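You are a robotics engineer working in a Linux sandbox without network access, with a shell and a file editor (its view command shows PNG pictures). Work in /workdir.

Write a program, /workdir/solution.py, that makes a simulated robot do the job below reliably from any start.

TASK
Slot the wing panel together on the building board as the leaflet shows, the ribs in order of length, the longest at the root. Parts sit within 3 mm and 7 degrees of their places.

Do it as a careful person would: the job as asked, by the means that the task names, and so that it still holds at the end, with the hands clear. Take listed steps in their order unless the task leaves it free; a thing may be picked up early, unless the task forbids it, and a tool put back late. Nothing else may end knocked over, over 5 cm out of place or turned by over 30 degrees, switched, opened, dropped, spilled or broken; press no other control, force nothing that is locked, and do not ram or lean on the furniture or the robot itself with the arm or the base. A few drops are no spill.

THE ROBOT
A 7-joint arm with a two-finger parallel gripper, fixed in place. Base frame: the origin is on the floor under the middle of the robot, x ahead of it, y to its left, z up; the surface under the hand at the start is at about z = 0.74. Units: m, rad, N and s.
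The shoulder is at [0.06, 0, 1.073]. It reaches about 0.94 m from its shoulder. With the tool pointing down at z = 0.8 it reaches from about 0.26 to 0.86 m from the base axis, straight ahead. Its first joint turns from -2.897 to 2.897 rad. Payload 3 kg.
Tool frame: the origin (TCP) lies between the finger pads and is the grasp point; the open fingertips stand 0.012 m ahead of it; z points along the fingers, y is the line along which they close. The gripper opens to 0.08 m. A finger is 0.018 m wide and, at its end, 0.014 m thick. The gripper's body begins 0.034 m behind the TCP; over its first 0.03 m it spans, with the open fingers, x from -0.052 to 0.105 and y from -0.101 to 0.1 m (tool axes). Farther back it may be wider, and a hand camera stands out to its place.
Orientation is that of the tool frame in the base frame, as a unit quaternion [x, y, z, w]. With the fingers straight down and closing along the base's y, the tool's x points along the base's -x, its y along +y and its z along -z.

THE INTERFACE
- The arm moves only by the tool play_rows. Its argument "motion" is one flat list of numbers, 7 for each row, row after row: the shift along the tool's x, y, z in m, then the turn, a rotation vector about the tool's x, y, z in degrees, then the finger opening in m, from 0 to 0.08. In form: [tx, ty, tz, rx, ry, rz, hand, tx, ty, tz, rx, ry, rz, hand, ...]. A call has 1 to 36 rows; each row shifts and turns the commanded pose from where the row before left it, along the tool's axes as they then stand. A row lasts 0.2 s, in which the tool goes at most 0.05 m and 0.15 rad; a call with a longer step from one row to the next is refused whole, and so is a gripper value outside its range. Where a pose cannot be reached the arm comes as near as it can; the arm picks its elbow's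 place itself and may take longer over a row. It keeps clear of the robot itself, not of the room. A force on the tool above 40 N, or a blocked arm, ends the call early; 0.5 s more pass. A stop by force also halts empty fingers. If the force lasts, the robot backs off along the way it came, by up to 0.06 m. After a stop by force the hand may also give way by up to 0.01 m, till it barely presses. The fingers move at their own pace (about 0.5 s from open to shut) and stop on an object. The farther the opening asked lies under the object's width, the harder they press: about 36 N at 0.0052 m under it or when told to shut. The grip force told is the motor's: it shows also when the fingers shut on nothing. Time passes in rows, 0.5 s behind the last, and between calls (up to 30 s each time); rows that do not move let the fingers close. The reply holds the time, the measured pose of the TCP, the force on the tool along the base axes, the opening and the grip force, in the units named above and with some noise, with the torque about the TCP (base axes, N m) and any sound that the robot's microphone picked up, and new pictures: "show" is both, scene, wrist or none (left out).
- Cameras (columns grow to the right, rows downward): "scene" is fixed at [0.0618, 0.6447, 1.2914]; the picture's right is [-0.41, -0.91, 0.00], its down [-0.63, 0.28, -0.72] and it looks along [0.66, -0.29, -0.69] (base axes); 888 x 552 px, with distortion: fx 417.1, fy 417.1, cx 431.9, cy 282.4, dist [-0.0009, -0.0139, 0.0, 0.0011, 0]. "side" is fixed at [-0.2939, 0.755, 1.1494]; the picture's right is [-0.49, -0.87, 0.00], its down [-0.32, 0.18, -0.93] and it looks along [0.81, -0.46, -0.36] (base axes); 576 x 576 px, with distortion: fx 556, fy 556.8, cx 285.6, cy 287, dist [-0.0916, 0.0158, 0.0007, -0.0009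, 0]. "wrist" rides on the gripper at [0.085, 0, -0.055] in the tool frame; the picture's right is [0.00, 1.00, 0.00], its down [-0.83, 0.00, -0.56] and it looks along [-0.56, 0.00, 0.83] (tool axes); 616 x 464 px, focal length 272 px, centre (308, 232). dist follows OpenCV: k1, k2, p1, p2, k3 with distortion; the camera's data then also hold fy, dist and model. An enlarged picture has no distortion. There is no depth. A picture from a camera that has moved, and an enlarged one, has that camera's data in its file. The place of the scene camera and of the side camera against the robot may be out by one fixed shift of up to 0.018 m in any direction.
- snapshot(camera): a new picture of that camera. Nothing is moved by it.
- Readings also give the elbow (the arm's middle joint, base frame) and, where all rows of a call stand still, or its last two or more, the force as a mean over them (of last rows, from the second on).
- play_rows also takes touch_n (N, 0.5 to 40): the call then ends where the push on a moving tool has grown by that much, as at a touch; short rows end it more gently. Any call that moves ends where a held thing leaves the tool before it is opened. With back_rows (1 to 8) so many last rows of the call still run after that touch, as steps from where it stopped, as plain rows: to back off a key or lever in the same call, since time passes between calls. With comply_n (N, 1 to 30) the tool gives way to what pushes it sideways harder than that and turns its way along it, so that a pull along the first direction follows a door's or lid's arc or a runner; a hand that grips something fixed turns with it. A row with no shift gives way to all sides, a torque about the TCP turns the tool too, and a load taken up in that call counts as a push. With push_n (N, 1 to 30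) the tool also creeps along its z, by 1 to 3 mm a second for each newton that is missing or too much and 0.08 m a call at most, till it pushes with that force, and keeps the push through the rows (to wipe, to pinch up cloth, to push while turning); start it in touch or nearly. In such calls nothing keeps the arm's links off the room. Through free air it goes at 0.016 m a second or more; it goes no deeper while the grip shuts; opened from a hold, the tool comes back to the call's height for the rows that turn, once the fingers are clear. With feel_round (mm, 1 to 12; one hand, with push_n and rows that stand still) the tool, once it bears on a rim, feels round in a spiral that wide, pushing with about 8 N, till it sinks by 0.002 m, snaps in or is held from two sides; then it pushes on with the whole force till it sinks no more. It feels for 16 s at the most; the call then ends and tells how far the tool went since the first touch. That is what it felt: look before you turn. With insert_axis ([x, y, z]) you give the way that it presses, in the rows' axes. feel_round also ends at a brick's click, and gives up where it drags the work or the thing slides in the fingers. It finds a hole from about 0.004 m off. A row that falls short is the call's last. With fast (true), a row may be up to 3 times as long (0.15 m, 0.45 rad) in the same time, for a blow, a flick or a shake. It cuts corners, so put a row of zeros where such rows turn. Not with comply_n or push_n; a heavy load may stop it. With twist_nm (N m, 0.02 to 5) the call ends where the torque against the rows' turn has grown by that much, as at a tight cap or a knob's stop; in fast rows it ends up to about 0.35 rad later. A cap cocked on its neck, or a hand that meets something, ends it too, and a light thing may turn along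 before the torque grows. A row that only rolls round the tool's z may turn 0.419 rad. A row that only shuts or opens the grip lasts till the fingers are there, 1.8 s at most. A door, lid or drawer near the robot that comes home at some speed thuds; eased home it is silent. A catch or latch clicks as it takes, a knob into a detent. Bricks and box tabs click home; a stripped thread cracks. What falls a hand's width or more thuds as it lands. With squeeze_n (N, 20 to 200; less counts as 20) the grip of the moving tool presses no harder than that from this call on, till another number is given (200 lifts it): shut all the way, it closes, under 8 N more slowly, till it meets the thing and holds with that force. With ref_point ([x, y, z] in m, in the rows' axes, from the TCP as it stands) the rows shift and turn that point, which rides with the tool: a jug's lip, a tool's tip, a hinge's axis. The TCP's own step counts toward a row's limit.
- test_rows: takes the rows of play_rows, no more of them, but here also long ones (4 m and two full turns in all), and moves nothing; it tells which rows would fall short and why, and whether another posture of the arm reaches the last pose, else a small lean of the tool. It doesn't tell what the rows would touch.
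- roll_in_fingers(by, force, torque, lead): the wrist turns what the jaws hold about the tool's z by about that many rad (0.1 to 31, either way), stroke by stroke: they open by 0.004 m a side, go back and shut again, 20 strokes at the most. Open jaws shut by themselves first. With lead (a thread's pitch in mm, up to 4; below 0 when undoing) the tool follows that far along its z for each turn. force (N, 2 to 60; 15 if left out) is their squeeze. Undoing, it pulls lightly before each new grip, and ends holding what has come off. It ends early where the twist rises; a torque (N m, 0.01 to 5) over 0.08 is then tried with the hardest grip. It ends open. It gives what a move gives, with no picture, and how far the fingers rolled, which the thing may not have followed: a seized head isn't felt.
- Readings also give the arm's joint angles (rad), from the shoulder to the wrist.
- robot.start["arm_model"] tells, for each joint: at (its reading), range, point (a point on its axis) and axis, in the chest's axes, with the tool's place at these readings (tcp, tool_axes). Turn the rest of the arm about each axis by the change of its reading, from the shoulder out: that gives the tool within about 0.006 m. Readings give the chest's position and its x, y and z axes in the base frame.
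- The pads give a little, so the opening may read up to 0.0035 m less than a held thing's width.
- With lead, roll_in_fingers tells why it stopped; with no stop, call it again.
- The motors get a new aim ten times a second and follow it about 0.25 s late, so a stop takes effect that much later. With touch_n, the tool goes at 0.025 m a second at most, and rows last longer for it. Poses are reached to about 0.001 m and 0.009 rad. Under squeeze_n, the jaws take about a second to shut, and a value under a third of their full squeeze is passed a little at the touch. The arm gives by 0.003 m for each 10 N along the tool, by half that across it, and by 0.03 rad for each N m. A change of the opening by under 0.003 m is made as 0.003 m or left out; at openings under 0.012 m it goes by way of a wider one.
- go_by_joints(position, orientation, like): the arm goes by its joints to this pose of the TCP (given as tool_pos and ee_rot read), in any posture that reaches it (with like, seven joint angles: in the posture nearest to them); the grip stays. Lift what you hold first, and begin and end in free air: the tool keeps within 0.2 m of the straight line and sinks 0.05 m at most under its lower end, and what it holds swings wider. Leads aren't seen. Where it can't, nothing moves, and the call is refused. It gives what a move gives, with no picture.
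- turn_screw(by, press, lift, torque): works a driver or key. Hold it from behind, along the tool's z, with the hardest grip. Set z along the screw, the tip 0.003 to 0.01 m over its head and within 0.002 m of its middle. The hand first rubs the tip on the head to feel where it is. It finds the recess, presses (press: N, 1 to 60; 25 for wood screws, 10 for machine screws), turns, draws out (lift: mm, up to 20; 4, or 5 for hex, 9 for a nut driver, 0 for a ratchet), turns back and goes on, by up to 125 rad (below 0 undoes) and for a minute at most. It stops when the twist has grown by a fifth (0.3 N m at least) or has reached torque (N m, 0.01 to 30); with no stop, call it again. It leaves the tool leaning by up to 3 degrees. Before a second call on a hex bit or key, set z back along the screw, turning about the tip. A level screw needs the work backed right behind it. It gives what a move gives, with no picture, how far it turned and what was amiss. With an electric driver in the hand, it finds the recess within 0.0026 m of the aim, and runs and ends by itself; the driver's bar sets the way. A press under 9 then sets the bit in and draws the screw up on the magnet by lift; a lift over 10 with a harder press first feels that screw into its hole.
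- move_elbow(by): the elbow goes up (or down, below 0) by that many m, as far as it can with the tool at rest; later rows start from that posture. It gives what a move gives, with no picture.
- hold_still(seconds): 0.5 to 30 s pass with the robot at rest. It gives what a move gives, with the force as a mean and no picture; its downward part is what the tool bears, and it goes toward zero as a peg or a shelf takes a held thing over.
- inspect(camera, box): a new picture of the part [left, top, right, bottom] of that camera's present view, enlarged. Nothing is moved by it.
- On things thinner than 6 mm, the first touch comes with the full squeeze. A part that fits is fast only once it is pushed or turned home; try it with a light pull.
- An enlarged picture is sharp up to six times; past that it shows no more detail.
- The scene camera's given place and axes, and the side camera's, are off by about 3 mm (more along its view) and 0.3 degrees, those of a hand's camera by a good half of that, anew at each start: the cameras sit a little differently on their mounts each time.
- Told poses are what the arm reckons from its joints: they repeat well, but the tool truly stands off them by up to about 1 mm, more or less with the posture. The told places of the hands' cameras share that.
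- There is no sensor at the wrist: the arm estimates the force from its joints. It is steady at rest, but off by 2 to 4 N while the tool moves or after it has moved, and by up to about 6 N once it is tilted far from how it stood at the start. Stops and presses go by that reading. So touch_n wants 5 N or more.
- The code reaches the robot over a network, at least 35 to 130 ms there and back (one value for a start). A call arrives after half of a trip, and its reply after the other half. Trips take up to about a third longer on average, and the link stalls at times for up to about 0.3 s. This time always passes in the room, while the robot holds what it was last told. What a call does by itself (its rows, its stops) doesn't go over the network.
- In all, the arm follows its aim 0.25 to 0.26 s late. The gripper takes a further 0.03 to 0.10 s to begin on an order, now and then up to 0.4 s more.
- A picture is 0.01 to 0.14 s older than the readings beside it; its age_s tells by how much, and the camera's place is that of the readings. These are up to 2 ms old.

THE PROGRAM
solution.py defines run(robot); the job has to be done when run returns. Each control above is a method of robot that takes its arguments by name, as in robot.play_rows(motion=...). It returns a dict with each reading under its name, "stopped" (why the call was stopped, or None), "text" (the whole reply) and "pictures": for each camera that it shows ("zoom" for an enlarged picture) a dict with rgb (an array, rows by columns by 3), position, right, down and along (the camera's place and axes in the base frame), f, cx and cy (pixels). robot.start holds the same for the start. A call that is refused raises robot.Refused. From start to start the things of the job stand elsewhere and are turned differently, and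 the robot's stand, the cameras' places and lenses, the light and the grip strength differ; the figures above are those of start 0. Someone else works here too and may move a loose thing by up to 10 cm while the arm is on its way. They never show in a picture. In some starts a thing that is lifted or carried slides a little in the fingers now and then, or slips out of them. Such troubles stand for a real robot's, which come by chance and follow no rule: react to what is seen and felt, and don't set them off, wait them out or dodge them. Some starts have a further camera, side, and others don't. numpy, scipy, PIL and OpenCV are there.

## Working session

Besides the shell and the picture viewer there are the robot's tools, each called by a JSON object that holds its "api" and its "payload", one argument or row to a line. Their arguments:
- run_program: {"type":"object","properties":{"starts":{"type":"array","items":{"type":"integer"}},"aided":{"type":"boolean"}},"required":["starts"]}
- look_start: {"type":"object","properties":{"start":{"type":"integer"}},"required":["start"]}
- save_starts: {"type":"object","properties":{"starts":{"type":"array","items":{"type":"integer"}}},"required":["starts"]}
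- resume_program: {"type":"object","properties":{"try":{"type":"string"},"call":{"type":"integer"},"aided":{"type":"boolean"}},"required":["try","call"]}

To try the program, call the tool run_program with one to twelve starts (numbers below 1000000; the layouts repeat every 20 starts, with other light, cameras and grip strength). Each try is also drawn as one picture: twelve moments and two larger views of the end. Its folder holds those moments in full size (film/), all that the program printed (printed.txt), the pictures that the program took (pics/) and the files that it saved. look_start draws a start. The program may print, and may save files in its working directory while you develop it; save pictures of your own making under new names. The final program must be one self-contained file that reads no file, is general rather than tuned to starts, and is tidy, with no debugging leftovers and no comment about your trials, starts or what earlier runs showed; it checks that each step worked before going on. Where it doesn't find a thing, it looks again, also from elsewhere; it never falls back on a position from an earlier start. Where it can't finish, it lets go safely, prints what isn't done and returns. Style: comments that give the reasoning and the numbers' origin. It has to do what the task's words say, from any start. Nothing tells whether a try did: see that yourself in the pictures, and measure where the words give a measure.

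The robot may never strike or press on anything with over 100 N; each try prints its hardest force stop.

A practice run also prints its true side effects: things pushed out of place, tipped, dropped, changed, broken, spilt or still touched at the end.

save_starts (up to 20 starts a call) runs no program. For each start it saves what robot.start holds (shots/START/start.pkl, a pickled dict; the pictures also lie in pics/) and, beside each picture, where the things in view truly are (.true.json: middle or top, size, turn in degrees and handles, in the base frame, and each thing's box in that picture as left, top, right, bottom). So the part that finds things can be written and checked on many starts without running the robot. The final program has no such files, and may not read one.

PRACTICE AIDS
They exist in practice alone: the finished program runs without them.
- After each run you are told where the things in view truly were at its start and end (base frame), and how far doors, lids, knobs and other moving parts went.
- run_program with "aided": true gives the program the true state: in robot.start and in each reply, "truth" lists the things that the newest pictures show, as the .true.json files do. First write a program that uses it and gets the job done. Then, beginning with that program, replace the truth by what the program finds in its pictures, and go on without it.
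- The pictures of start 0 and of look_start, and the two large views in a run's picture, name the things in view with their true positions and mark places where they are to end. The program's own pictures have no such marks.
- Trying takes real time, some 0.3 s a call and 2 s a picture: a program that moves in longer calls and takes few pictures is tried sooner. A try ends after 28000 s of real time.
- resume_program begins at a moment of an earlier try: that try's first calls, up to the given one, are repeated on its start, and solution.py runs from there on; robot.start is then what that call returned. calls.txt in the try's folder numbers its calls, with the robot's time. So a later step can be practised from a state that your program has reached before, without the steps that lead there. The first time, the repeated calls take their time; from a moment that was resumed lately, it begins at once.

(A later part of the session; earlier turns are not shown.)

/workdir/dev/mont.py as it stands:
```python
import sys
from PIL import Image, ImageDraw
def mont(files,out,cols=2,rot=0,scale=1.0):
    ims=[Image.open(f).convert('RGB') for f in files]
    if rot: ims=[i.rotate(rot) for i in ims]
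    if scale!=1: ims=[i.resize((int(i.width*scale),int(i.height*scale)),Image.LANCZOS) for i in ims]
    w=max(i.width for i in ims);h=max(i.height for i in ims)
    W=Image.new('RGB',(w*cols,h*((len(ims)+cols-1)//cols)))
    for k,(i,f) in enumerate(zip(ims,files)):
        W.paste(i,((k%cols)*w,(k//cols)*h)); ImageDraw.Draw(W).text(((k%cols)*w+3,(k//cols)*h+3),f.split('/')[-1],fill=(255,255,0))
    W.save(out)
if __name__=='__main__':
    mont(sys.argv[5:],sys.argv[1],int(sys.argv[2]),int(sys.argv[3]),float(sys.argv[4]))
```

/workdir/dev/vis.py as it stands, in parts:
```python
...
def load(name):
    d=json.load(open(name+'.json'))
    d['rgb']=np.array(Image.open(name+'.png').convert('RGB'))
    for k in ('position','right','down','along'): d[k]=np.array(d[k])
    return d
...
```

```bash
cd /workdir; cat > /tmp/t.py <<'EOF'
import json,glob,numpy as np
for d in sorted(glob.glob('/workdir/runs/008_start*')):
    last={}
    print(d[-7:])
    for f in sorted(glob.glob(d+'/0*.json')):
        J=json.load(open(f));T=J['truth'];T=T['things'] if isinstance(T,dict) else T
        for t in T:
            if 'servo' in t['name']: continue
            k=t['name']+(str(round(t['size'][0]/0.0035)) if 'rib' in t['name'] else '')
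            c=np.array(t['centre'])
            if k in last and np.linalg.norm(c-last[k])>0.0025 and np.linalg.norm(c-np.array(J['tool_pos']))>0.13: print('  ',f.split('/')[-1],k,last[k],c,t['yaw'])
            last[k]=c
EOF
python3 /tmp/t.py; grep -n -B3 -A3 '^.* 106.8' runs/008_start2/calls.txt; python3 -c "
import json;J=json.load(open('runs/008_start2/022_look.json'));T=J['truth'];print(type(T),T[0] if isinstance(T,list) else T.keys())"; cd runs/008_start2; python3 ../../dev/mont.py /tmp/a.png 3 0 0.8 022_look.png 023_wing_grip.png 024_wing_hover.png
```

```text
_start0
   047_wing_grip.json wing leaflet [0.71  0.467 0.873] [0.714 0.47  0.873] -48.0
   062_end.json wing rib41 [0.366 0.344 0.771] [0.366 0.346 0.763] 47.0
_start1
_start2
_start3
_start4
_start5
_start7
_start8
72-72 102.0 s snapshot
73-73 104.1 s play_rows
74-74 105.9 s play_rows
75:75 106.8 s play_rows
76-76 106.9 s snapshot
77-77 108.3 s play_rows
78-78 111.9 s play_rows
<class 'list'> {'name': 'main spar', 'centre': [0.416, 0.323, 0.759], 'size': [0.33, 0.003, 0.019], 'yaw': 135.0, 'tilt': 0, 'foot_top_z': [0.75, 0.769]}
```

View /tmp/a.png

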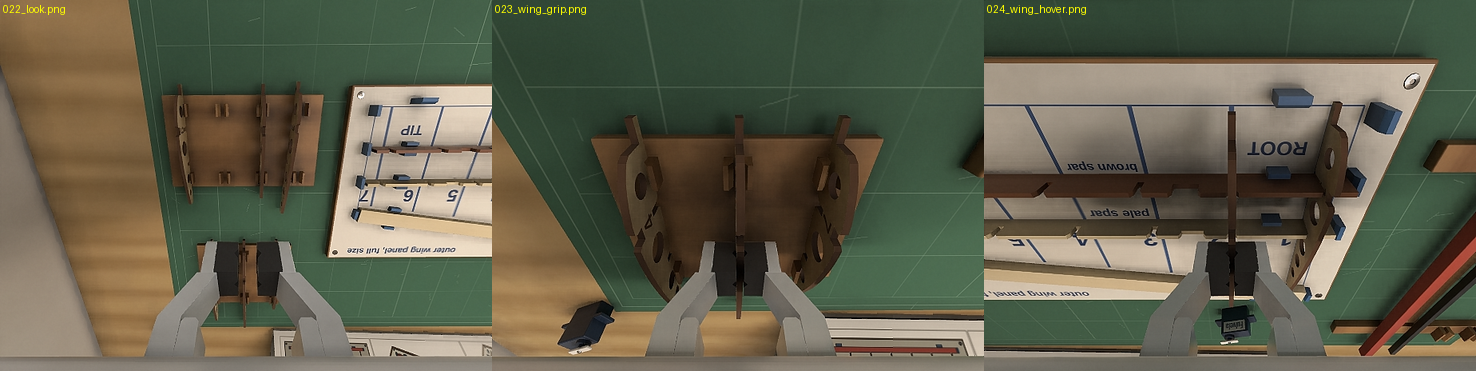

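```bash
cd /workdir; cat > /tmp/t.py <<'EOF'
import sys; sys.path.insert(0,'/workdir/dev')
from vis import *
D='/workdir/runs/005_start12/'
for k in (0,1,2,6,8):
    f=load(D+'c%d'%k)
    for s in 'ab':
        z=load(D+'c%d%s'%(k,s))
        sc=f['f']/z['f'];M=np.array([[sc,0,f['cx']-.5-sc*(z['cx']-.5)],[0,sc,f['cy']-.5-sc*(z['cy']-.5)]])
        w=cv2.warpAffine(f['rgb'],M,(616,464),flags=cv2.INTER_LINEAR|cv2.WARP_INVERSE_MAP)
        r=(z['rgb']+1.)/(w+1.)
        print(k,s,np.round(np.median(r.reshape(-1,3),0),3),[round(float(np.median(r[a,b])),3) for a,b in ((slice(0,60),slice(0,60)),(slice(200,260),slice(280,340)),(slice(400,460),slice(550,610)))],np.median(z['rgb'].reshape(-1,3),0), round(z['f'],1),z['cx'],z['cy'])
EOF
python3 /tmp/t.py; python3 dev/mont.py /tmp/a.png 4 0 0.75 runs/008_start*/018_look.png runs/008_start*/006_look.png
```

```text
0 a [0.874 0.874 0.872] [0.88, 0.868, 0.835] [183. 183. 176.] 761.4 -11.2 233.4
0 b [0.898 0.897 0.897] [0.888, 0.897, 0.903] [164. 164. 156.] 761.4 627.2 236.2
1 a [0.874 0.876 0.872] [0.878, 0.872, 0.85] [191. 191. 184.] 760.1 -7.9 240.4
1 b [0.807 0.807 0.805] [0.811, 0.813, 0.792] [148. 148. 142.] 760.1 632.2 237.6
2 a [0.929 0.931 0.929] [0.932, 0.937, 0.922] [189. 189. 181.] 761.4 308.0 583.4
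2 b [0.868 0.868 0.866] [0.874, 0.866, 0.844] [130. 131. 125.] 760.1 310.8 22.4
6 a [0.887 0.888 0.883] [0.885, 0.888, 0.85] [191. 190. 182.] 760.1 305.2 19.6
6 b [0.846 0.846 0.845] [0.851, 0.857, 0.831] [162. 162. 155.] 760.1 308.0 584.2
8 a [0.83  0.83  0.829] [0.824, 0.829, 0.822] [162. 162. 155.] 761.4 277.2 236.2
8 b [0.856 0.856 0.855] [0.84, 0.856, 0.856] [157. 157. 149.] 761.4 862.4 233.4
```

View /tmp/a.png

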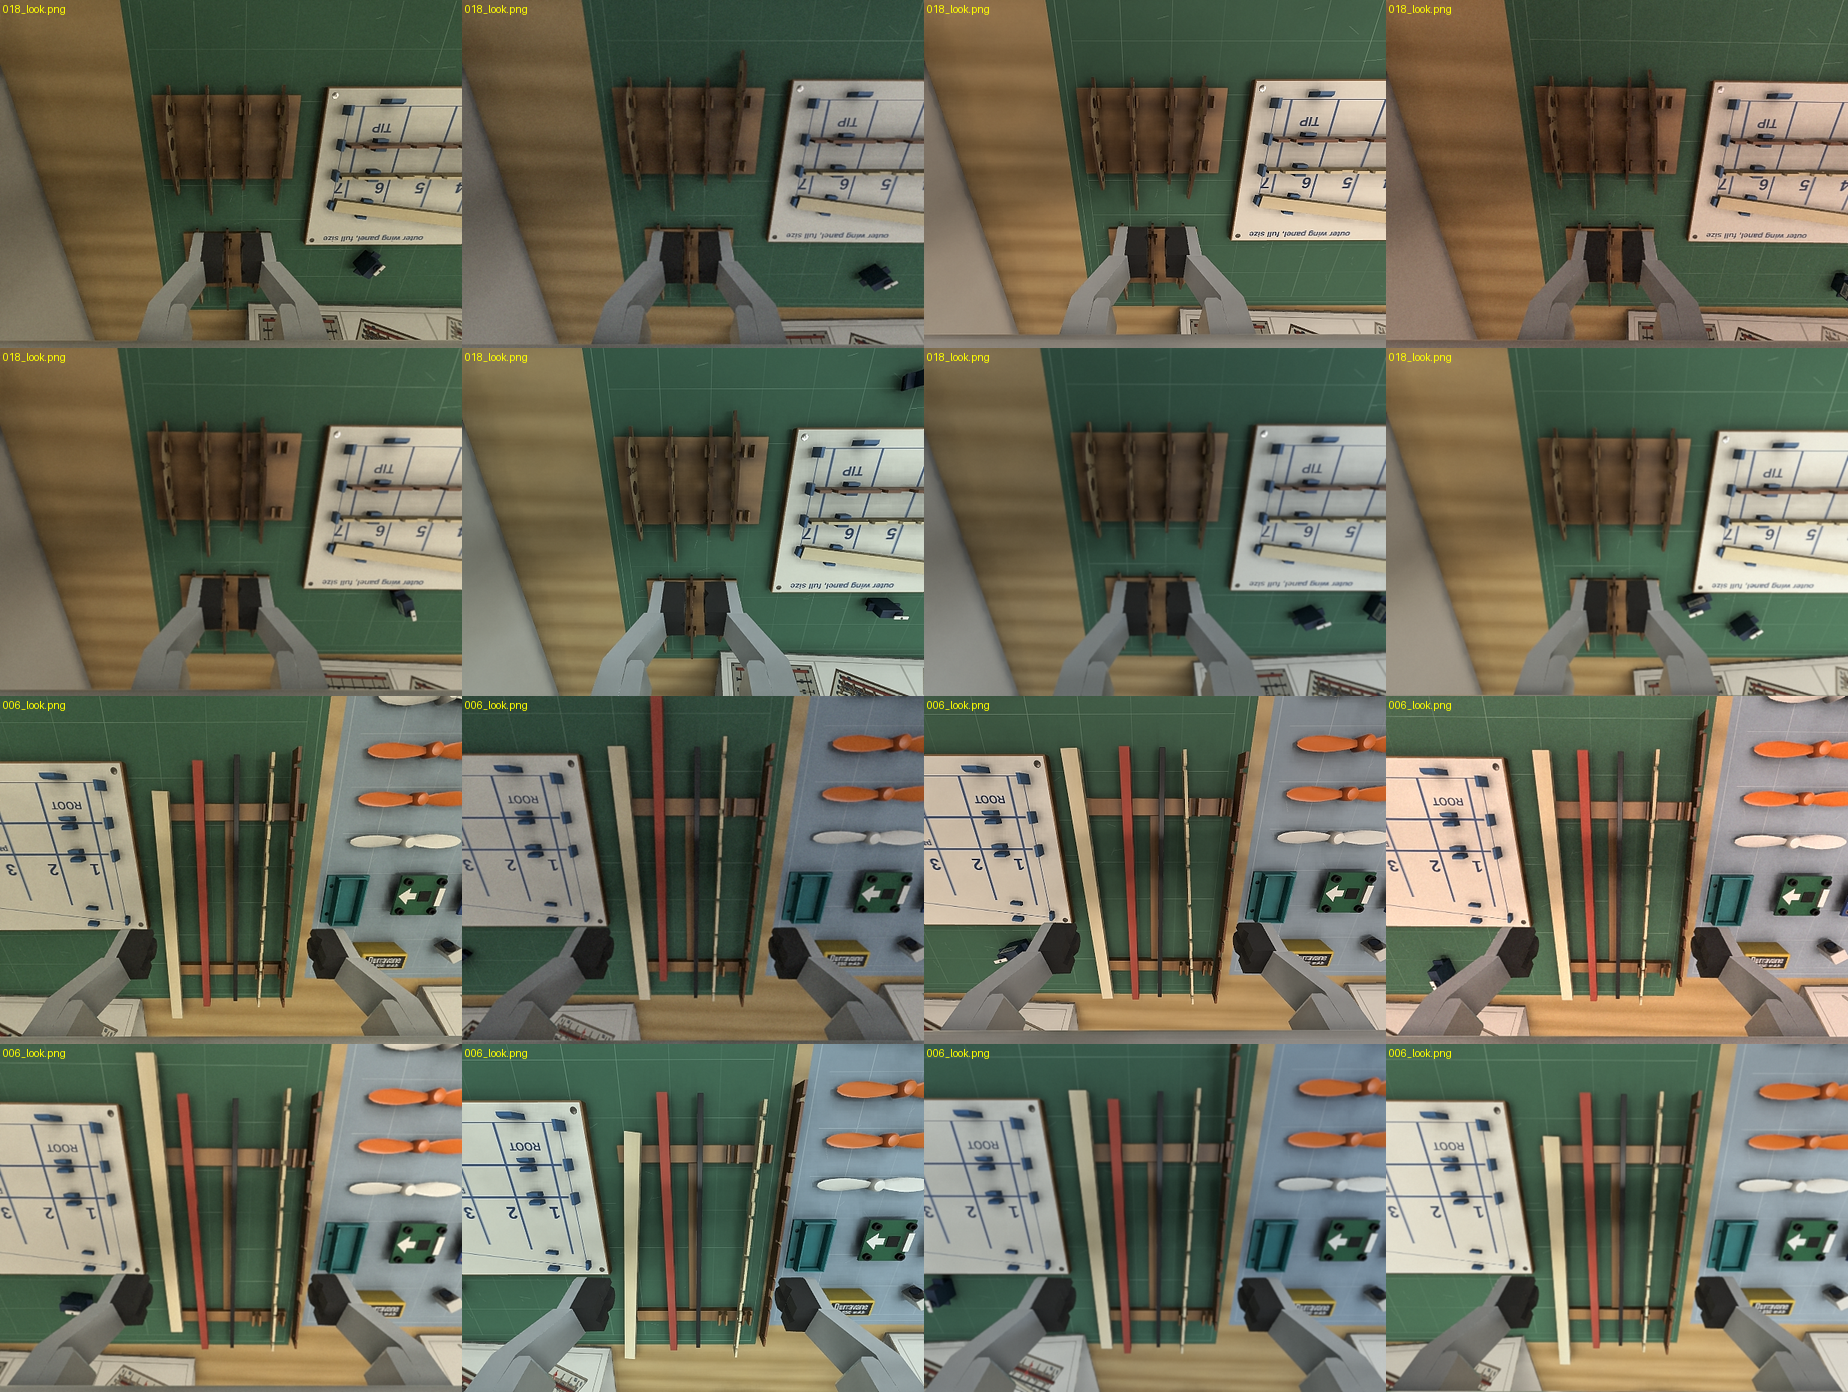

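```bash
cd /workdir; ls; ls dev runs; cat dev/base1.py
```

```text
dev
pics
runs
shots
solution.py
start0
dev:
ba.py
base1.py
baselib.py
e1.py
e2.py
explib.py
hull.py
mont.py
vis.py

runs:
002_start12
003_start12
004_start12
005_start12
006_start12
007_start12
008_start0
008_start1
008_start2
008_start3
008_start4
008_start5
008_start7
008_start8
import json, time
import numpy as np, cv2
from PIL import Image
from scipy.spatial.transform import Rotation as Rot
from scipy.optimize import least_squares
from scipy.ndimage import map_coordinates
MM=1e-3
CAM_P=np.array([0.085,0,-0.055]); CAM_ALONG=np.array([-0.5606,0,0.8281])
def rz(a): return Rot.from_euler('z',a,degrees=True).as_matrix()
def ry(a): return Rot.from_euler('y',a,degrees=True).as_matrix()
def toolR(head,pitch=0): return rz(head)@np.diag([-1.,1,-1])@ry(pitch)
class Cam:
    def __init__(s,rgb,pos,R,f,cx,cy): s.rgb,s.pos,s.R,s.f,s.cx,s.cy=rgb,pos,R,f,cx,cy
    @staticmethod
    def of(p):
        R=Rot.from_matrix(np.column_stack([p['right'],p['down'],p['along']])).as_matrix()
        return Cam(p['rgb'],np.array(p['position'],float),R,p['f'],p['cx']-.5,p['cy']-.5)
    def moved(s,d): return Cam(s.rgb,s.pos+s.R@d[:3],s.R@Rot.from_rotvec(d[3:6]).as_matrix(),s.f,s.cx,s.cy)
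    def inframe(s,R,t): return Cam(s.rgb,R.T@(s.pos-t),R.T@s.R,s.f,s.cx,s.cy)
    def proj(s,P):
        d=(np.asarray(P)-s.pos)@s.R
        return d[...,:2]/d[...,2:]*s.f+[s.cx,s.cy]
    def back(s,uv,z=0):
        d=np.c_[(uv-[s.cx,s.cy])/s.f,np.ones(len(uv))]@s.R.T
        return s.pos+d*((z-s.pos[2])/d[:,2])[:,None]
RIBX=np.array([-148.63,-98.99,-49.39,0.2,49.77,99.09,148.77])*MM
def plan():
    S=[]
    for k in range(7):
        for y in np.arange(-0.034,0.104-0.007*k,0.004):
            if min(abs(y),abs(y-0.036))>0.005: S.append((0,RIBX[k],y))
    for y in (0.0006,0.03594,-0.04045):
        for x in np.arange(-0.11,0.11,0.005):
            if abs((x+0.025)%0.05-0.025)>0.006: S.append((1,x,y))
    return np.array(S)
PLAN=plan()
def find_lines(c,half):
    g=c.rgb[...,0].astype(float);S=PLAN
    P=np.c_[S[:,1:3],np.zeros(len(S))]
    n=np.eye(3)[S[:,0].astype(int)]
    s=np.linspace(-half,half,41)
    uv=c.proj(P[:,None]+s[None,:,None]*n[:,None]);h,w=g.shape
    ok=((uv>1).all((1,2)))&(uv[...,0]<w-2).all(1)&(uv[...,1]<h-2).all(1)
    v=map_coordinates(g,[uv[...,1],uv[...,0]],order=1)
    l=v[:,:3].mean(1);r=v[:,-3:].mean(1)
    d=1-v/np.maximum(l[:,None]+(r-l)[:,None]*np.linspace(0,1,41),1)
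    ok&=(np.abs(l-r)<0.05*(l+r))&(d.max(1)>0.15)&(l>70)
    d=np.clip(d-0.3*d.max(1,keepdims=True),0,None);W=np.maximum(d.sum(1),1e-9)
    m=(d*s).sum(1)/W
    ok&=np.sqrt((d*(s-m[:,None])**2).sum(1)/W)<0.0012
    return S[ok],c.proj(P+m[:,None]*n)[ok]
def line_err(c,S,uv):
    i=np.arange(len(S));a=S[:,0].astype(int)
    return c.back(uv)[i,a]-S[i,1+a]
class Job:
    def __init__(s,robot):
        s.r=robot;s.last=robot.start;s.grip=0.08;s.he=np.zeros(6);s.truth=robot.start.get('truth');s.n=0
    def pose(s):
        return s.BR.T@(np.array(s.last['tool_pos'])-s.Bt), s.BR.T@Rot.from_quat(s.last['ee_rot']).as_matrix()
    def play(s,rows,**kw):
        for i in range(0,len(rows),36):
            s.last=s.r.play_rows(motion=[float(v) for r in rows[i:i+36] for v in r],**kw)
            if s.last['stopped']: break
        if s.last['stopped'] and 'touch_n' not in kw: print('STOPPED',s.last['clock'],s.last['tool_pos'],s.last['stopped'][:110])
        for l in s.last['text'].split('\n'):
            if 'sound' in l or 'hear' in l: print('SOUND',l)
    def go(s,*way,step=0.04,still=0,**kw):
        if getattr(s,'cmd',None) is None: s.cmd=(np.array(s.last['tool_pos']),Rot.from_quat(s.last['ee_rot']).as_matrix())
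        p0,R0=s.BR.T@(s.cmd[0]-s.Bt),s.BR.T@s.cmd[1];rows=[]
        for p,R in way:
            p=np.array(p,float)
            rv=Rot.from_matrix(R0.T@R).as_rotvec()
            n=max(1,int(np.ceil(max(np.linalg.norm(p-p0)/step,np.linalg.norm(rv)/0.13))))
            for i in range(n):
                rows.append([*(R0.T@((p-p0)/n)),*np.degrees(rv/n),s.grip]);R0=R0@Rot.from_rotvec(rv/n).as_matrix()
            p0=p
        s.play(rows+[[0]*6+[s.grip]]*still,**kw)
        pm,Rm=s.pose();g=0.4
        if s.last['stopped'] or np.linalg.norm(pm-p0)>0.004: g=1
        p0=p0+g*(pm-p0);R0=Rot.from_rotvec(g*Rot.from_matrix(Rm@R0.T).as_rotvec()).as_matrix()@R0
        s.cmd=(s.BR@p0+s.Bt,s.BR@R0)
    def err(s,p,R):
        p0,R0=s.pose();return (p0-p)/MM,np.degrees(Rot.from_matrix(R0@R.T).as_rotvec())
    def settle(s,p,R):
        e,a=s.err(p,R);return '%.1f/%.2f'%(np.linalg.norm(e),np.linalg.norm(a))
    def hand(s,w):
        s.grip=w;s.play([[0]*6+[w]]*3)
    def snap(s,name=None,box=None):
        r=s.r.snapshot(camera='wrist') if box is None else s.r.inspect(camera='wrist',box=box)
        p=r['pictures']['wrist' if box is None else 'zoom']
        if r.get('truth'): s.truth=r['truth']
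        if name:
            s.n+=1;name='%03d_%s'%(s.n,name)
            Image.fromarray(p['rgb']).save(name+'.png')
            d={k:(v.tolist() if hasattr(v,'tolist') else v) for k,v in p.items() if k!='rgb'}
            d.update(tool_pos=s.last['tool_pos'],ee_rot=s.last['ee_rot'],grip=s.last['grip_width'],BR=s.BR.tolist(),Bt=s.Bt.tolist(),he=s.he.tolist(),truth=r.get('truth'))
            json.dump(d,open(name+'.json','w'))
        return Cam.of(p)
    def lookat(s,P,dist,head,elev):
        R=toolR(head,34.1-elev)
        s.go((np.array(P)-R@(CAM_P+CAM_ALONG*dist),R),still=2)
    def calib(s):
        cams=[]
        for head,elev,dist in ((90,5,.28),(30,34,.26),(90,34,.22),(180,34,.26),(180,10,.28)):
            s.lookat([0,0.03,0],dist,head,elev);cams.append(s.snap('cal'))
        R0,t0=s.BR,s.Bt
        def place(c,x): return c.moved(x[:6]).inframe(R0@rz(np.degrees(x[9])),t0+x[6:9])
        x=np.zeros(10)
        for half in (0.007,0.005,0.003):
            M=[find_lines(place(c,x),half) for c in cams]
            def res(x): return np.concatenate([line_err(place(c,x),*m)/MM for c,m in zip(cams,M)]+[x[:3]/0.0006,x[3:6]/0.001,[x[8]/0.0001]])
            x=least_squares(res,x,loss='soft_l1',f_scale=0.3,x_scale=1e-3).x
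        print('cal',np.round(x*1000,2),[len(m[0]) for m in M],np.round([np.sqrt(np.mean(line_err(place(c,x),*m)**2))/MM for c,m in zip(cams,M)],2))
        s.he=x[:6];s.BR=R0@rz(np.degrees(x[9]));s.Bt=t0+x[6:9];s.Bt[2]=0.7502;s.yaw=np.degrees(np.arctan2(s.BR[1,0],s.BR[0,0]))
    def things(s,name,L=None):
        T=s.truth['things'] if isinstance(s.truth,dict) else s.truth
        out=[]
        for t in T:
            if t['name']==name and (L is None or abs(t['size'][0]-L)<0.0025 or abs(t['size'][1]-L)<0.0025):
                out.append((s.BR.T@(np.array(t['centre'])-s.Bt),t['yaw']-s.yaw,t['tilt']))
        return out
    def tell(s,tag,name,L=None):
        p,R=s.pose();T=s.things(name,L)
        if not T: print(tag,'unseen');return
        c,y,tl=min(T,key=lambda t:np.linalg.norm(t[0]-p))
        return '%s[%s y%.0f t%s g%.1f]'%(tag,' '.join('%.1f'%v for v in R.T@(c-p)/MM),(y-np.degrees(np.arctan2(-R[1,0],-R[0,0]))+45)%90-45,tl,s.last['grip_width']/MM)
    def transfer(s,name,L,gp,gh,pitch,w,pp,ph,clear,margin=0.003):
        R=toolR(gh,pitch);R2=toolR(ph,pitch);up=np.array([0,0,1.])
        s.grip=max(0.0,w+2*margin)
        p0,R0=s.pose()
        s.go((gp+0.035*up,R),still=2);a=s.settle(gp+0.035*up,R)
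        s.go((gp,R),step=0.01,still=2);b=s.settle(gp,R)
        s.hand(0.0)
        s.snap(name[:4]+'_grip');log=[name,L,s.tell('grip',name,L)]
        h=np.array([*gp[:2],0.085]);h2=np.array([*pp[:2],0.085])
        s.go((gp+0.02*up,R),step=0.01)
        s.go((h,R),(h2,R2),(pp+(clear+.008)*up,R2),still=1);s.go((pp+(clear+.004)*up,R2));s.go((pp+clear*up,R2));c=s.settle(pp+clear*up,R2)
        s.snap(name[:4]+'_hover');log+=[s.tell('hover',name,L)]
        s.go((pp-0.001*up,R2),step=0.004,touch_n=8)
        e,an=s.err(pp,R2);log+=['seat',np.round(e,1),'stop' if s.last['stopped'] else '']
        s.hand(max(w+0.004,0.008))
        s.go((h2,R2),step=0.02)
        s.snap(name[:4]+'_done')
        T=s.things(name,L)
        if T:
            c_,y,tl=min(T,key=lambda t:np.linalg.norm(t[0]-pp));log+=['END',np.round(c_/MM,1),round(y),tl]
        print(*log,'|',a,'|',b,'|',c)
def run(robot):
    j=Job(robot);t0=time.time()
    T=j.truth['things'] if isinstance(j.truth,dict) else j.truth
    r1=[t for t in T if t['name']=='wing rib' and t['size'][0]>0.15][0];j.yaw=0
    j.BR=rz(r1['yaw']-90);j.Bt=np.array([*r1['centre'][:2],0.75])-j.BR@[0.316,0.014,0]
    j.calib()
    up=np.array([0,0,1.])
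    def hv(a): return np.array([np.cos(np.radians(a)),np.sin(np.radians(a)),0])
    def look(P,name):
        j.lookat(P,0.24,90,20);j.snap(name)
    def strip(name,w,h,tip,Y,Z,ang,off,clear):
        look([-0.3,0.06,0],'look')
        if not j.things(name): print('unseen',name);return
        c,y,tl=j.things(name)[0];y=(y-90+90)%180-90+90
        dz=-h/2+tip+0.012
        j.transfer(name,None,c-off*hv(y)+dz*up,y,0,w,np.array([0,Y,Z+h/2+dz])-off*hv(180+ang),180+ang,clear,0.002)
    strip('trailing edge',0.016,0.008,0.0015,0.0989,0,-8,0.06,0.015)
    strip('main spar',0.003,0.019,0.005,0,0,0,0.06,0.018)
    strip('low spar',0.003,0.015,0.005,0.036,0,0,0.06,0.018)
    for k,L in enumerate((0.152,0.144,0.138,0.130,0.124,0.116,0.109)):
        look([0.29,0.04,0],'look')
        if not j.things('wing rib',L): print('unseen',L);continue
        c,y,tl=j.things('wing rib',L)[0];y=y%180
        Lt=0.152-0.00703*k
        gp=c+(0.0417-Lt/2+0.018)*hv(y)+(0.0135)*up
        reach=np.linalg.norm((j.BR@gp+j.Bt)[:2]-[0.06,0])
        j.transfer('wing rib',L,gp,y,-12 if reach>0.75 else 0,0.003,np.array([-0.15+0.05*k,0.018,0.027]),90,0.025)
    for X in (-0.075,0.075):
        j.lookat([0,0.12,0],0.36,90,20);j.snap('look')
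        T=[t for t in j.things('wing servo') if not(abs(t[0][0])<0.19 and -0.06<t[0][1]<0.14)]
        T=[t for t in T if np.linalg.norm((j.BR@t[0]+j.Bt)[:2]-[0.06,0])<0.79]
        if not T: print('no servo');continue
        c,y,tl=T[0];y=(y+90)%360
        gh,ph=(y,90) if 10<y<190 else ((y+180)%360,270)
        if ph==270: j.lookat([0,0.12,0],0.3,gh,34)
        j.transfer('wing servo',None,c+(0.011)*up,gh,0,0.013,np.array([X,0.018,0.0265]),ph if ph==90 else 269,0.025,0.005)
        if ph==270: j.lookat([0,0.05,0],0.3,180,34)
    strip('leading edge',0.010,0.010,0.001,-0.037,0.004,0,0.025,0.02)
    strip('carbon spar',0.006,0.006,0.0,0,0.0212,0,0.025,0.015)
    j.grip=0.08
    j.lookat([0,0.03,0],0.28,90,5);j.snap('end');j.snap('endz',[108,80,508,380])
    print('clock',j.last['clock'])
```

```bash
cd /workdir; cat dev/vis.py dev/mont.py; ls runs/008_start1 | head -100; ls shots/3 shots/3/pics
```

```text
import numpy as np, json, cv2
from PIL import Image
from scipy.spatial.transform import Rotation as Rot
def load(name):
    d=json.load(open(name+'.json'))
    d['rgb']=np.array(Image.open(name+'.png').convert('RGB'))
    for k in ('position','right','down','along'): d[k]=np.array(d[k])
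    return d
def proj(pic,P):
    d=np.asarray(P,float)-pic['position']
    z=d@pic['along']
    return np.stack([pic['cx']+pic['f']*(d@pic['right'])/z,pic['cy']+pic['f']*(d@pic['down'])/z],-1)
def ortho(pic,o,ex,ey,w,h,res):
    # image whose pixel (i,j) is o+ex*j*res+ey*i*res
    J,I=np.meshgrid(np.arange(int(w/res))*res,np.arange(int(h/res))*res)
    P=np.array(o)+J[...,None]*np.array(ex)+I[...,None]*np.array(ey)
    uv=proj(pic,P).astype(np.float32)
    return cv2.remap(pic['rgb'],uv[...,0],uv[...,1],cv2.INTER_CUBIC)
def grid(im,x0,y0,res,step=0.01,sx=1,sy=1,col=(255,0,0),alpha=0.35):
    ov=im.copy();h,w=im.shape[:2]
    for ax,(o,s,n) in enumerate(((x0,sx,w),(y0,sy,h))):
        lo,hi=sorted((o,o+s*n*res))
        for k in range(int(np.ceil(lo/step)),int(hi/step)+1):
            p=int(round((k*step-o)/s/res))
            if ax==0: cv2.line(ov,(p,0),(p,h),col,1); cv2.putText(im,'%d'%round(k*step*1000),(p+1,10),0,0.33,(255,255,0),1);cv2.putText(ov,'%d'%round(k*step*1000),(p+1,10),0,0.33,(255,255,0),1)
            else: cv2.line(ov,(0,p),(w,p),col,1); cv2.putText(im,'%d'%round(k*step*1000),(0,p-1),0,0.33,(255,255,0),1);cv2.putText(ov,'%d'%round(k*step*1000),(0,p-1),0,0.33,(255,255,0),1)
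    return cv2.addWeighted(ov,alpha,im,1-alpha,0)
import sys
from PIL import Image, ImageDraw
def mont(files,out,cols=2,rot=0,scale=1.0):
    ims=[Image.open(f).convert('RGB') for f in files]
    if rot: ims=[i.rotate(rot) for i in ims]
    if scale!=1: ims=[i.resize((int(i.width*scale),int(i.height*scale)),Image.LANCZOS) for i in ims]
    w=max(i.width for i in ims);h=max(i.height for i in ims)
    W=Image.new('RGB',(w*cols,h*((len(ims)+cols-1)//cols)))
    for k,(i,f) in enumerate(zip(ims,files)):
        W.paste(i,((k%cols)*w,(k//cols)*h)); ImageDraw.Draw(W).text(((k%cols)*w+3,(k//cols)*h+3),f.split('/')[-1],fill=(255,255,0))
    W.save(out)
if __name__=='__main__':
    mont(sys.argv[5:],sys.argv[1],int(sys.argv[2]),int(sys.argv[3]),float(sys.argv[4]))
001_cal.json
001_cal.png
002_cal.json
002_cal.png
003_cal.json
003_cal.png
004_cal.json
004_cal.png
005_cal.json
005_cal.png
006_look.json
006_look.png
007_trai_grip.json
007_trai_grip.png
008_trai_hover.json
008_trai_hover.png
009_trai_done.json
009_trai_done.png
010_look.json
010_look.png
011_main_grip.json
011_main_grip.png
012_main_hover.json
012_main_hover.png
013_main_done.json
013_main_done.png
014_look.json
014_look.png
015_low _grip.json
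015_low _grip.png
016_low _hover.json
016_low _hover.png
017_low _done.json
017_low _done.png
018_look.json
018_look.png
019_wing_grip.json
019_wing_grip.png
020_wing_hover.json
020_wing_hover.png
021_wing_done.json
021_wing_done.png
022_look.json
022_look.png
023_wing_grip.json
023_wing_grip.png
024_wing_hover.json
024_wing_hover.png
025_wing_done.json
025_wing_done.png
026_look.json
026_look.png
027_wing_grip.json
027_wing_grip.png
028_wing_hover.json
028_wing_hover.png
029_wing_done.json
029_wing_done.png
030_look.json
030_look.png
031_wing_grip.json
031_wing_grip.png
032_wing_hover.json
032_wing_hover.png
033_wing_done.json
033_wing_done.png
034_look.json
034_look.png
035_wing_grip.json
035_wing_grip.png
036_wing_hover.json
036_wing_hover.png
037_wing_done.json
037_wing_done.png
038_look.json
038_look.png
039_wing_grip.json
039_wing_grip.png
040_wing_hover.json
040_wing_hover.png
041_wing_done.json
041_wing_done.png
042_look.json
042_look.png
043_wing_grip.json
043_wing_grip.png
044_wing_hover.json
044_wing_hover.png
045_wing_done.json
045_wing_done.png
046_look.json
046_look.png
047_wing_grip.json
047_wing_grip.png
048_wing_hover.json
048_wing_hover.png
049_wing_done.json
049_wing_done.png
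050_look.json
050_look.png
shots/3:
pics
start.pkl

shots/3/pics:
000_scene.json
000_scene.png
000_scene.true.json
000_side.json
000_side.png
000_side.true.json
000_wrist.json
000_wrist.png
000_wrist.true.json
```

View /workdir/start0/pics/000_scene.png

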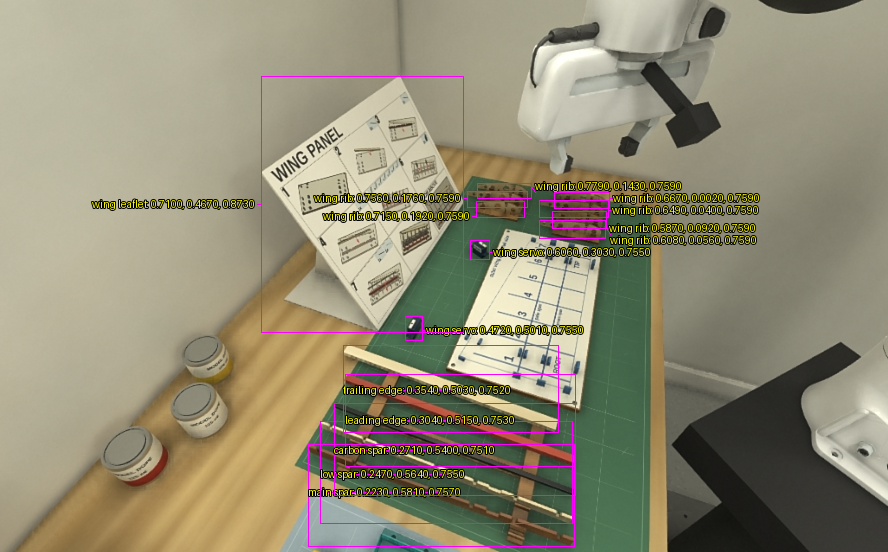

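```bash
cd /workdir; python3 dev/mont.py /tmp/m.png 4 0 0.62 shots/{0,1,2,3,4,5,6,7,8,9,10,11,12,13,14,15,16,17,18,19}/pics/000_wrist.png; python3 -c "
import pickle
d=pickle.load(open('shots/3/start.pkl','rb'))
print(d.keys()); print(d['arm_model']); print(d['text'][:1500])
for i in range(20):
    d=pickle.load(open(f'shots/{i}/start.pkl','rb')); print(i,d['tool_pos'],d['ee_rot'],[k for k in d['pictures']], d.get('chest_position'))
"
```

```text
dict_keys(['stopped', 'text', 'clock', 'tool_pos', 'ee_rot', 'force', 'torque', 'grip_width', 'gripper_force', 'joint angles', 'elbow', 'chest position', 'chest axes', 'pictures', 'arm_model'])
{'at': [0.15115, -0.37786, 0.00838, 2.57471, 0.00332, 0.9444, 0.15656], 'range': [[-2.86234, 2.86234], [-1.72788, 1.72788], [-2.86234, 2.86234], [0.10472, 3.03687], [-2.86234, 2.86234], [-0.57596, 3.12414], [-3.64774, 2.07694]], 'point': [[0.06, 0.0, 0.0], [0.06, 0.0, 0.0], [-0.0553, -0.0176, 0.2937], [0.0204, -0.0053, 0.3241], [0.3755, 0.0511, 0.166], [0.3755, 0.0511, 0.166], [0.4624, 0.0648, 0.059]], 'axis': [[0.0, 0.0, 1.0], [-0.1506, 0.9886, 0.0], [-0.3648, -0.0556, 0.9294], [-0.1582, 0.9874, -0.0031], [0.8004, 0.1264, -0.586], [-0.1562, 0.9877, -0.0003], [0.0004, -0.0003, -1.0]], 'slides': [False, False, False, False, False, False, False], 'tcp': [0.4625, 0.0647, -0.041], 'tool_axes': [[-1.0, -0.0003, -0.0004], [-0.0003, 1.0, -0.0003], [0.0004, -0.0003, -1.0]]}
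clock: 0.0
tool_pos: [0.4626, 0.0646, 1.0319]
ee_rot: [0.0, 1.0, 0.0, 0.0]
force: [0.0, 0.0, 0.0]
torque: [0.0, 0.0, 0.0]
grip_width: 0.0801
gripper_force: 0.1
joint angles: [0.152, -0.379, 0.009, 2.574, 0.003, 0.944, 0.157]
elbow: [0.0199, -0.0049, 1.397]
chest position: [-0.0002, -0.0, 1.073]
chest axes: [[1.0, 0.0, 0.0], [0.0, 1.0, 0.0], [0.0, 0.0, 1.0]]
0 [0.3675, 0.3174, 1.0717] [0.001, 1.0, 0.0, 0.0] ['scene', 'wrist', 'side'] None
1 [0.3172, 0.3667, 0.9993] [0.0, 1.0, 0.0, 0.0] ['scene', 'wrist', 'side'] None
2 [0.3325, 0.4505, 1.0919] [0.0, 1.0, 0.0, 0.0] ['scene', 'wrist', 'side'] None
3 [0.4626, 0.0646, 1.0319] [0.0, 1.0, 0.0, 0.0] ['scene', 'wrist', 'side'] None
4 [0.4059, 0.2656, 1.013] [-0.001, 1.0, -0.001, 0.0] ['scene', 'wrist', 'side'] None
5 [0.2014, 0.503, 1.0505] [0.0, 1.0, 0.0, 0.0] ['scene', 'wrist', 'side'] None
6 [0.1878, 0.4221, 1.0337] [-0.001, 1.0, 0.0, 0.0] ['scene', 'wrist', 'side'] None
7 [0.4345, 0.2146, 0.9893] [0.0, 1.0, 0.0, 0.0] ['scene', 'wrist', 'side'] None
8 [0.3129, 0.3792, 0.9903] [0.0, 1.0, 0.0, 0.0] ['scene', 'wrist', 'side'] None
9 [0.1585, 0.4508, 1.0006] [0.0, 1.0, 0.0, 0.0] ['scene', 'wrist', 'side'] None
10 [0.381, 0.3006, 1.0301] [0.0, 1.0, 0.0, 0.0] ['scene', 'wrist', 'side'] None
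11 [0.4116, 0.2123, 1.0642] [0.0, 1.0, 0.0, 0.0] ['scene', 'wrist', 'side'] None
12 [0.4754, -0.0574, 1.0739] [0.0, 1.0, 0.0, 0.0] ['scene', 'wrist', 'side'] None
13 [0.3727, 0.4174, 1.0074] [0.0, 1.0, 0.0, 0.0] ['scene', 'wrist', 'side'] None
14 [0.0667, 0.4532, 1.0195] [0.0, 1.0, 0.0, 0.0] ['scene', 'wrist', 'side'] None
15 [0.2822, 0.322, 0.9968] [0.001, 1.0, 0.001, -0.001] ['scene', 'wrist', 'side'] None
16 [0.0606, 0.3905, 1.0858] [0.0, 1.0, 0.001, -0.002] ['scene', 'wrist', 'side'] None
17 [0.119, 0.5335, 1.0341] [0.0, 1.0, 0.002, 0.0] ['scene', 'wrist', 'side'] None
18 [0.3508, 0.3346, 1.052] [-0.001, 1.0, -0.001, 0.0] ['scene', 'wrist', 'side'] None
19 [0.1135, 0.4306, 1.0686] [0.0, 1.0, 0.0, 0.0] ['scene', 'wrist', 'side'] None
```

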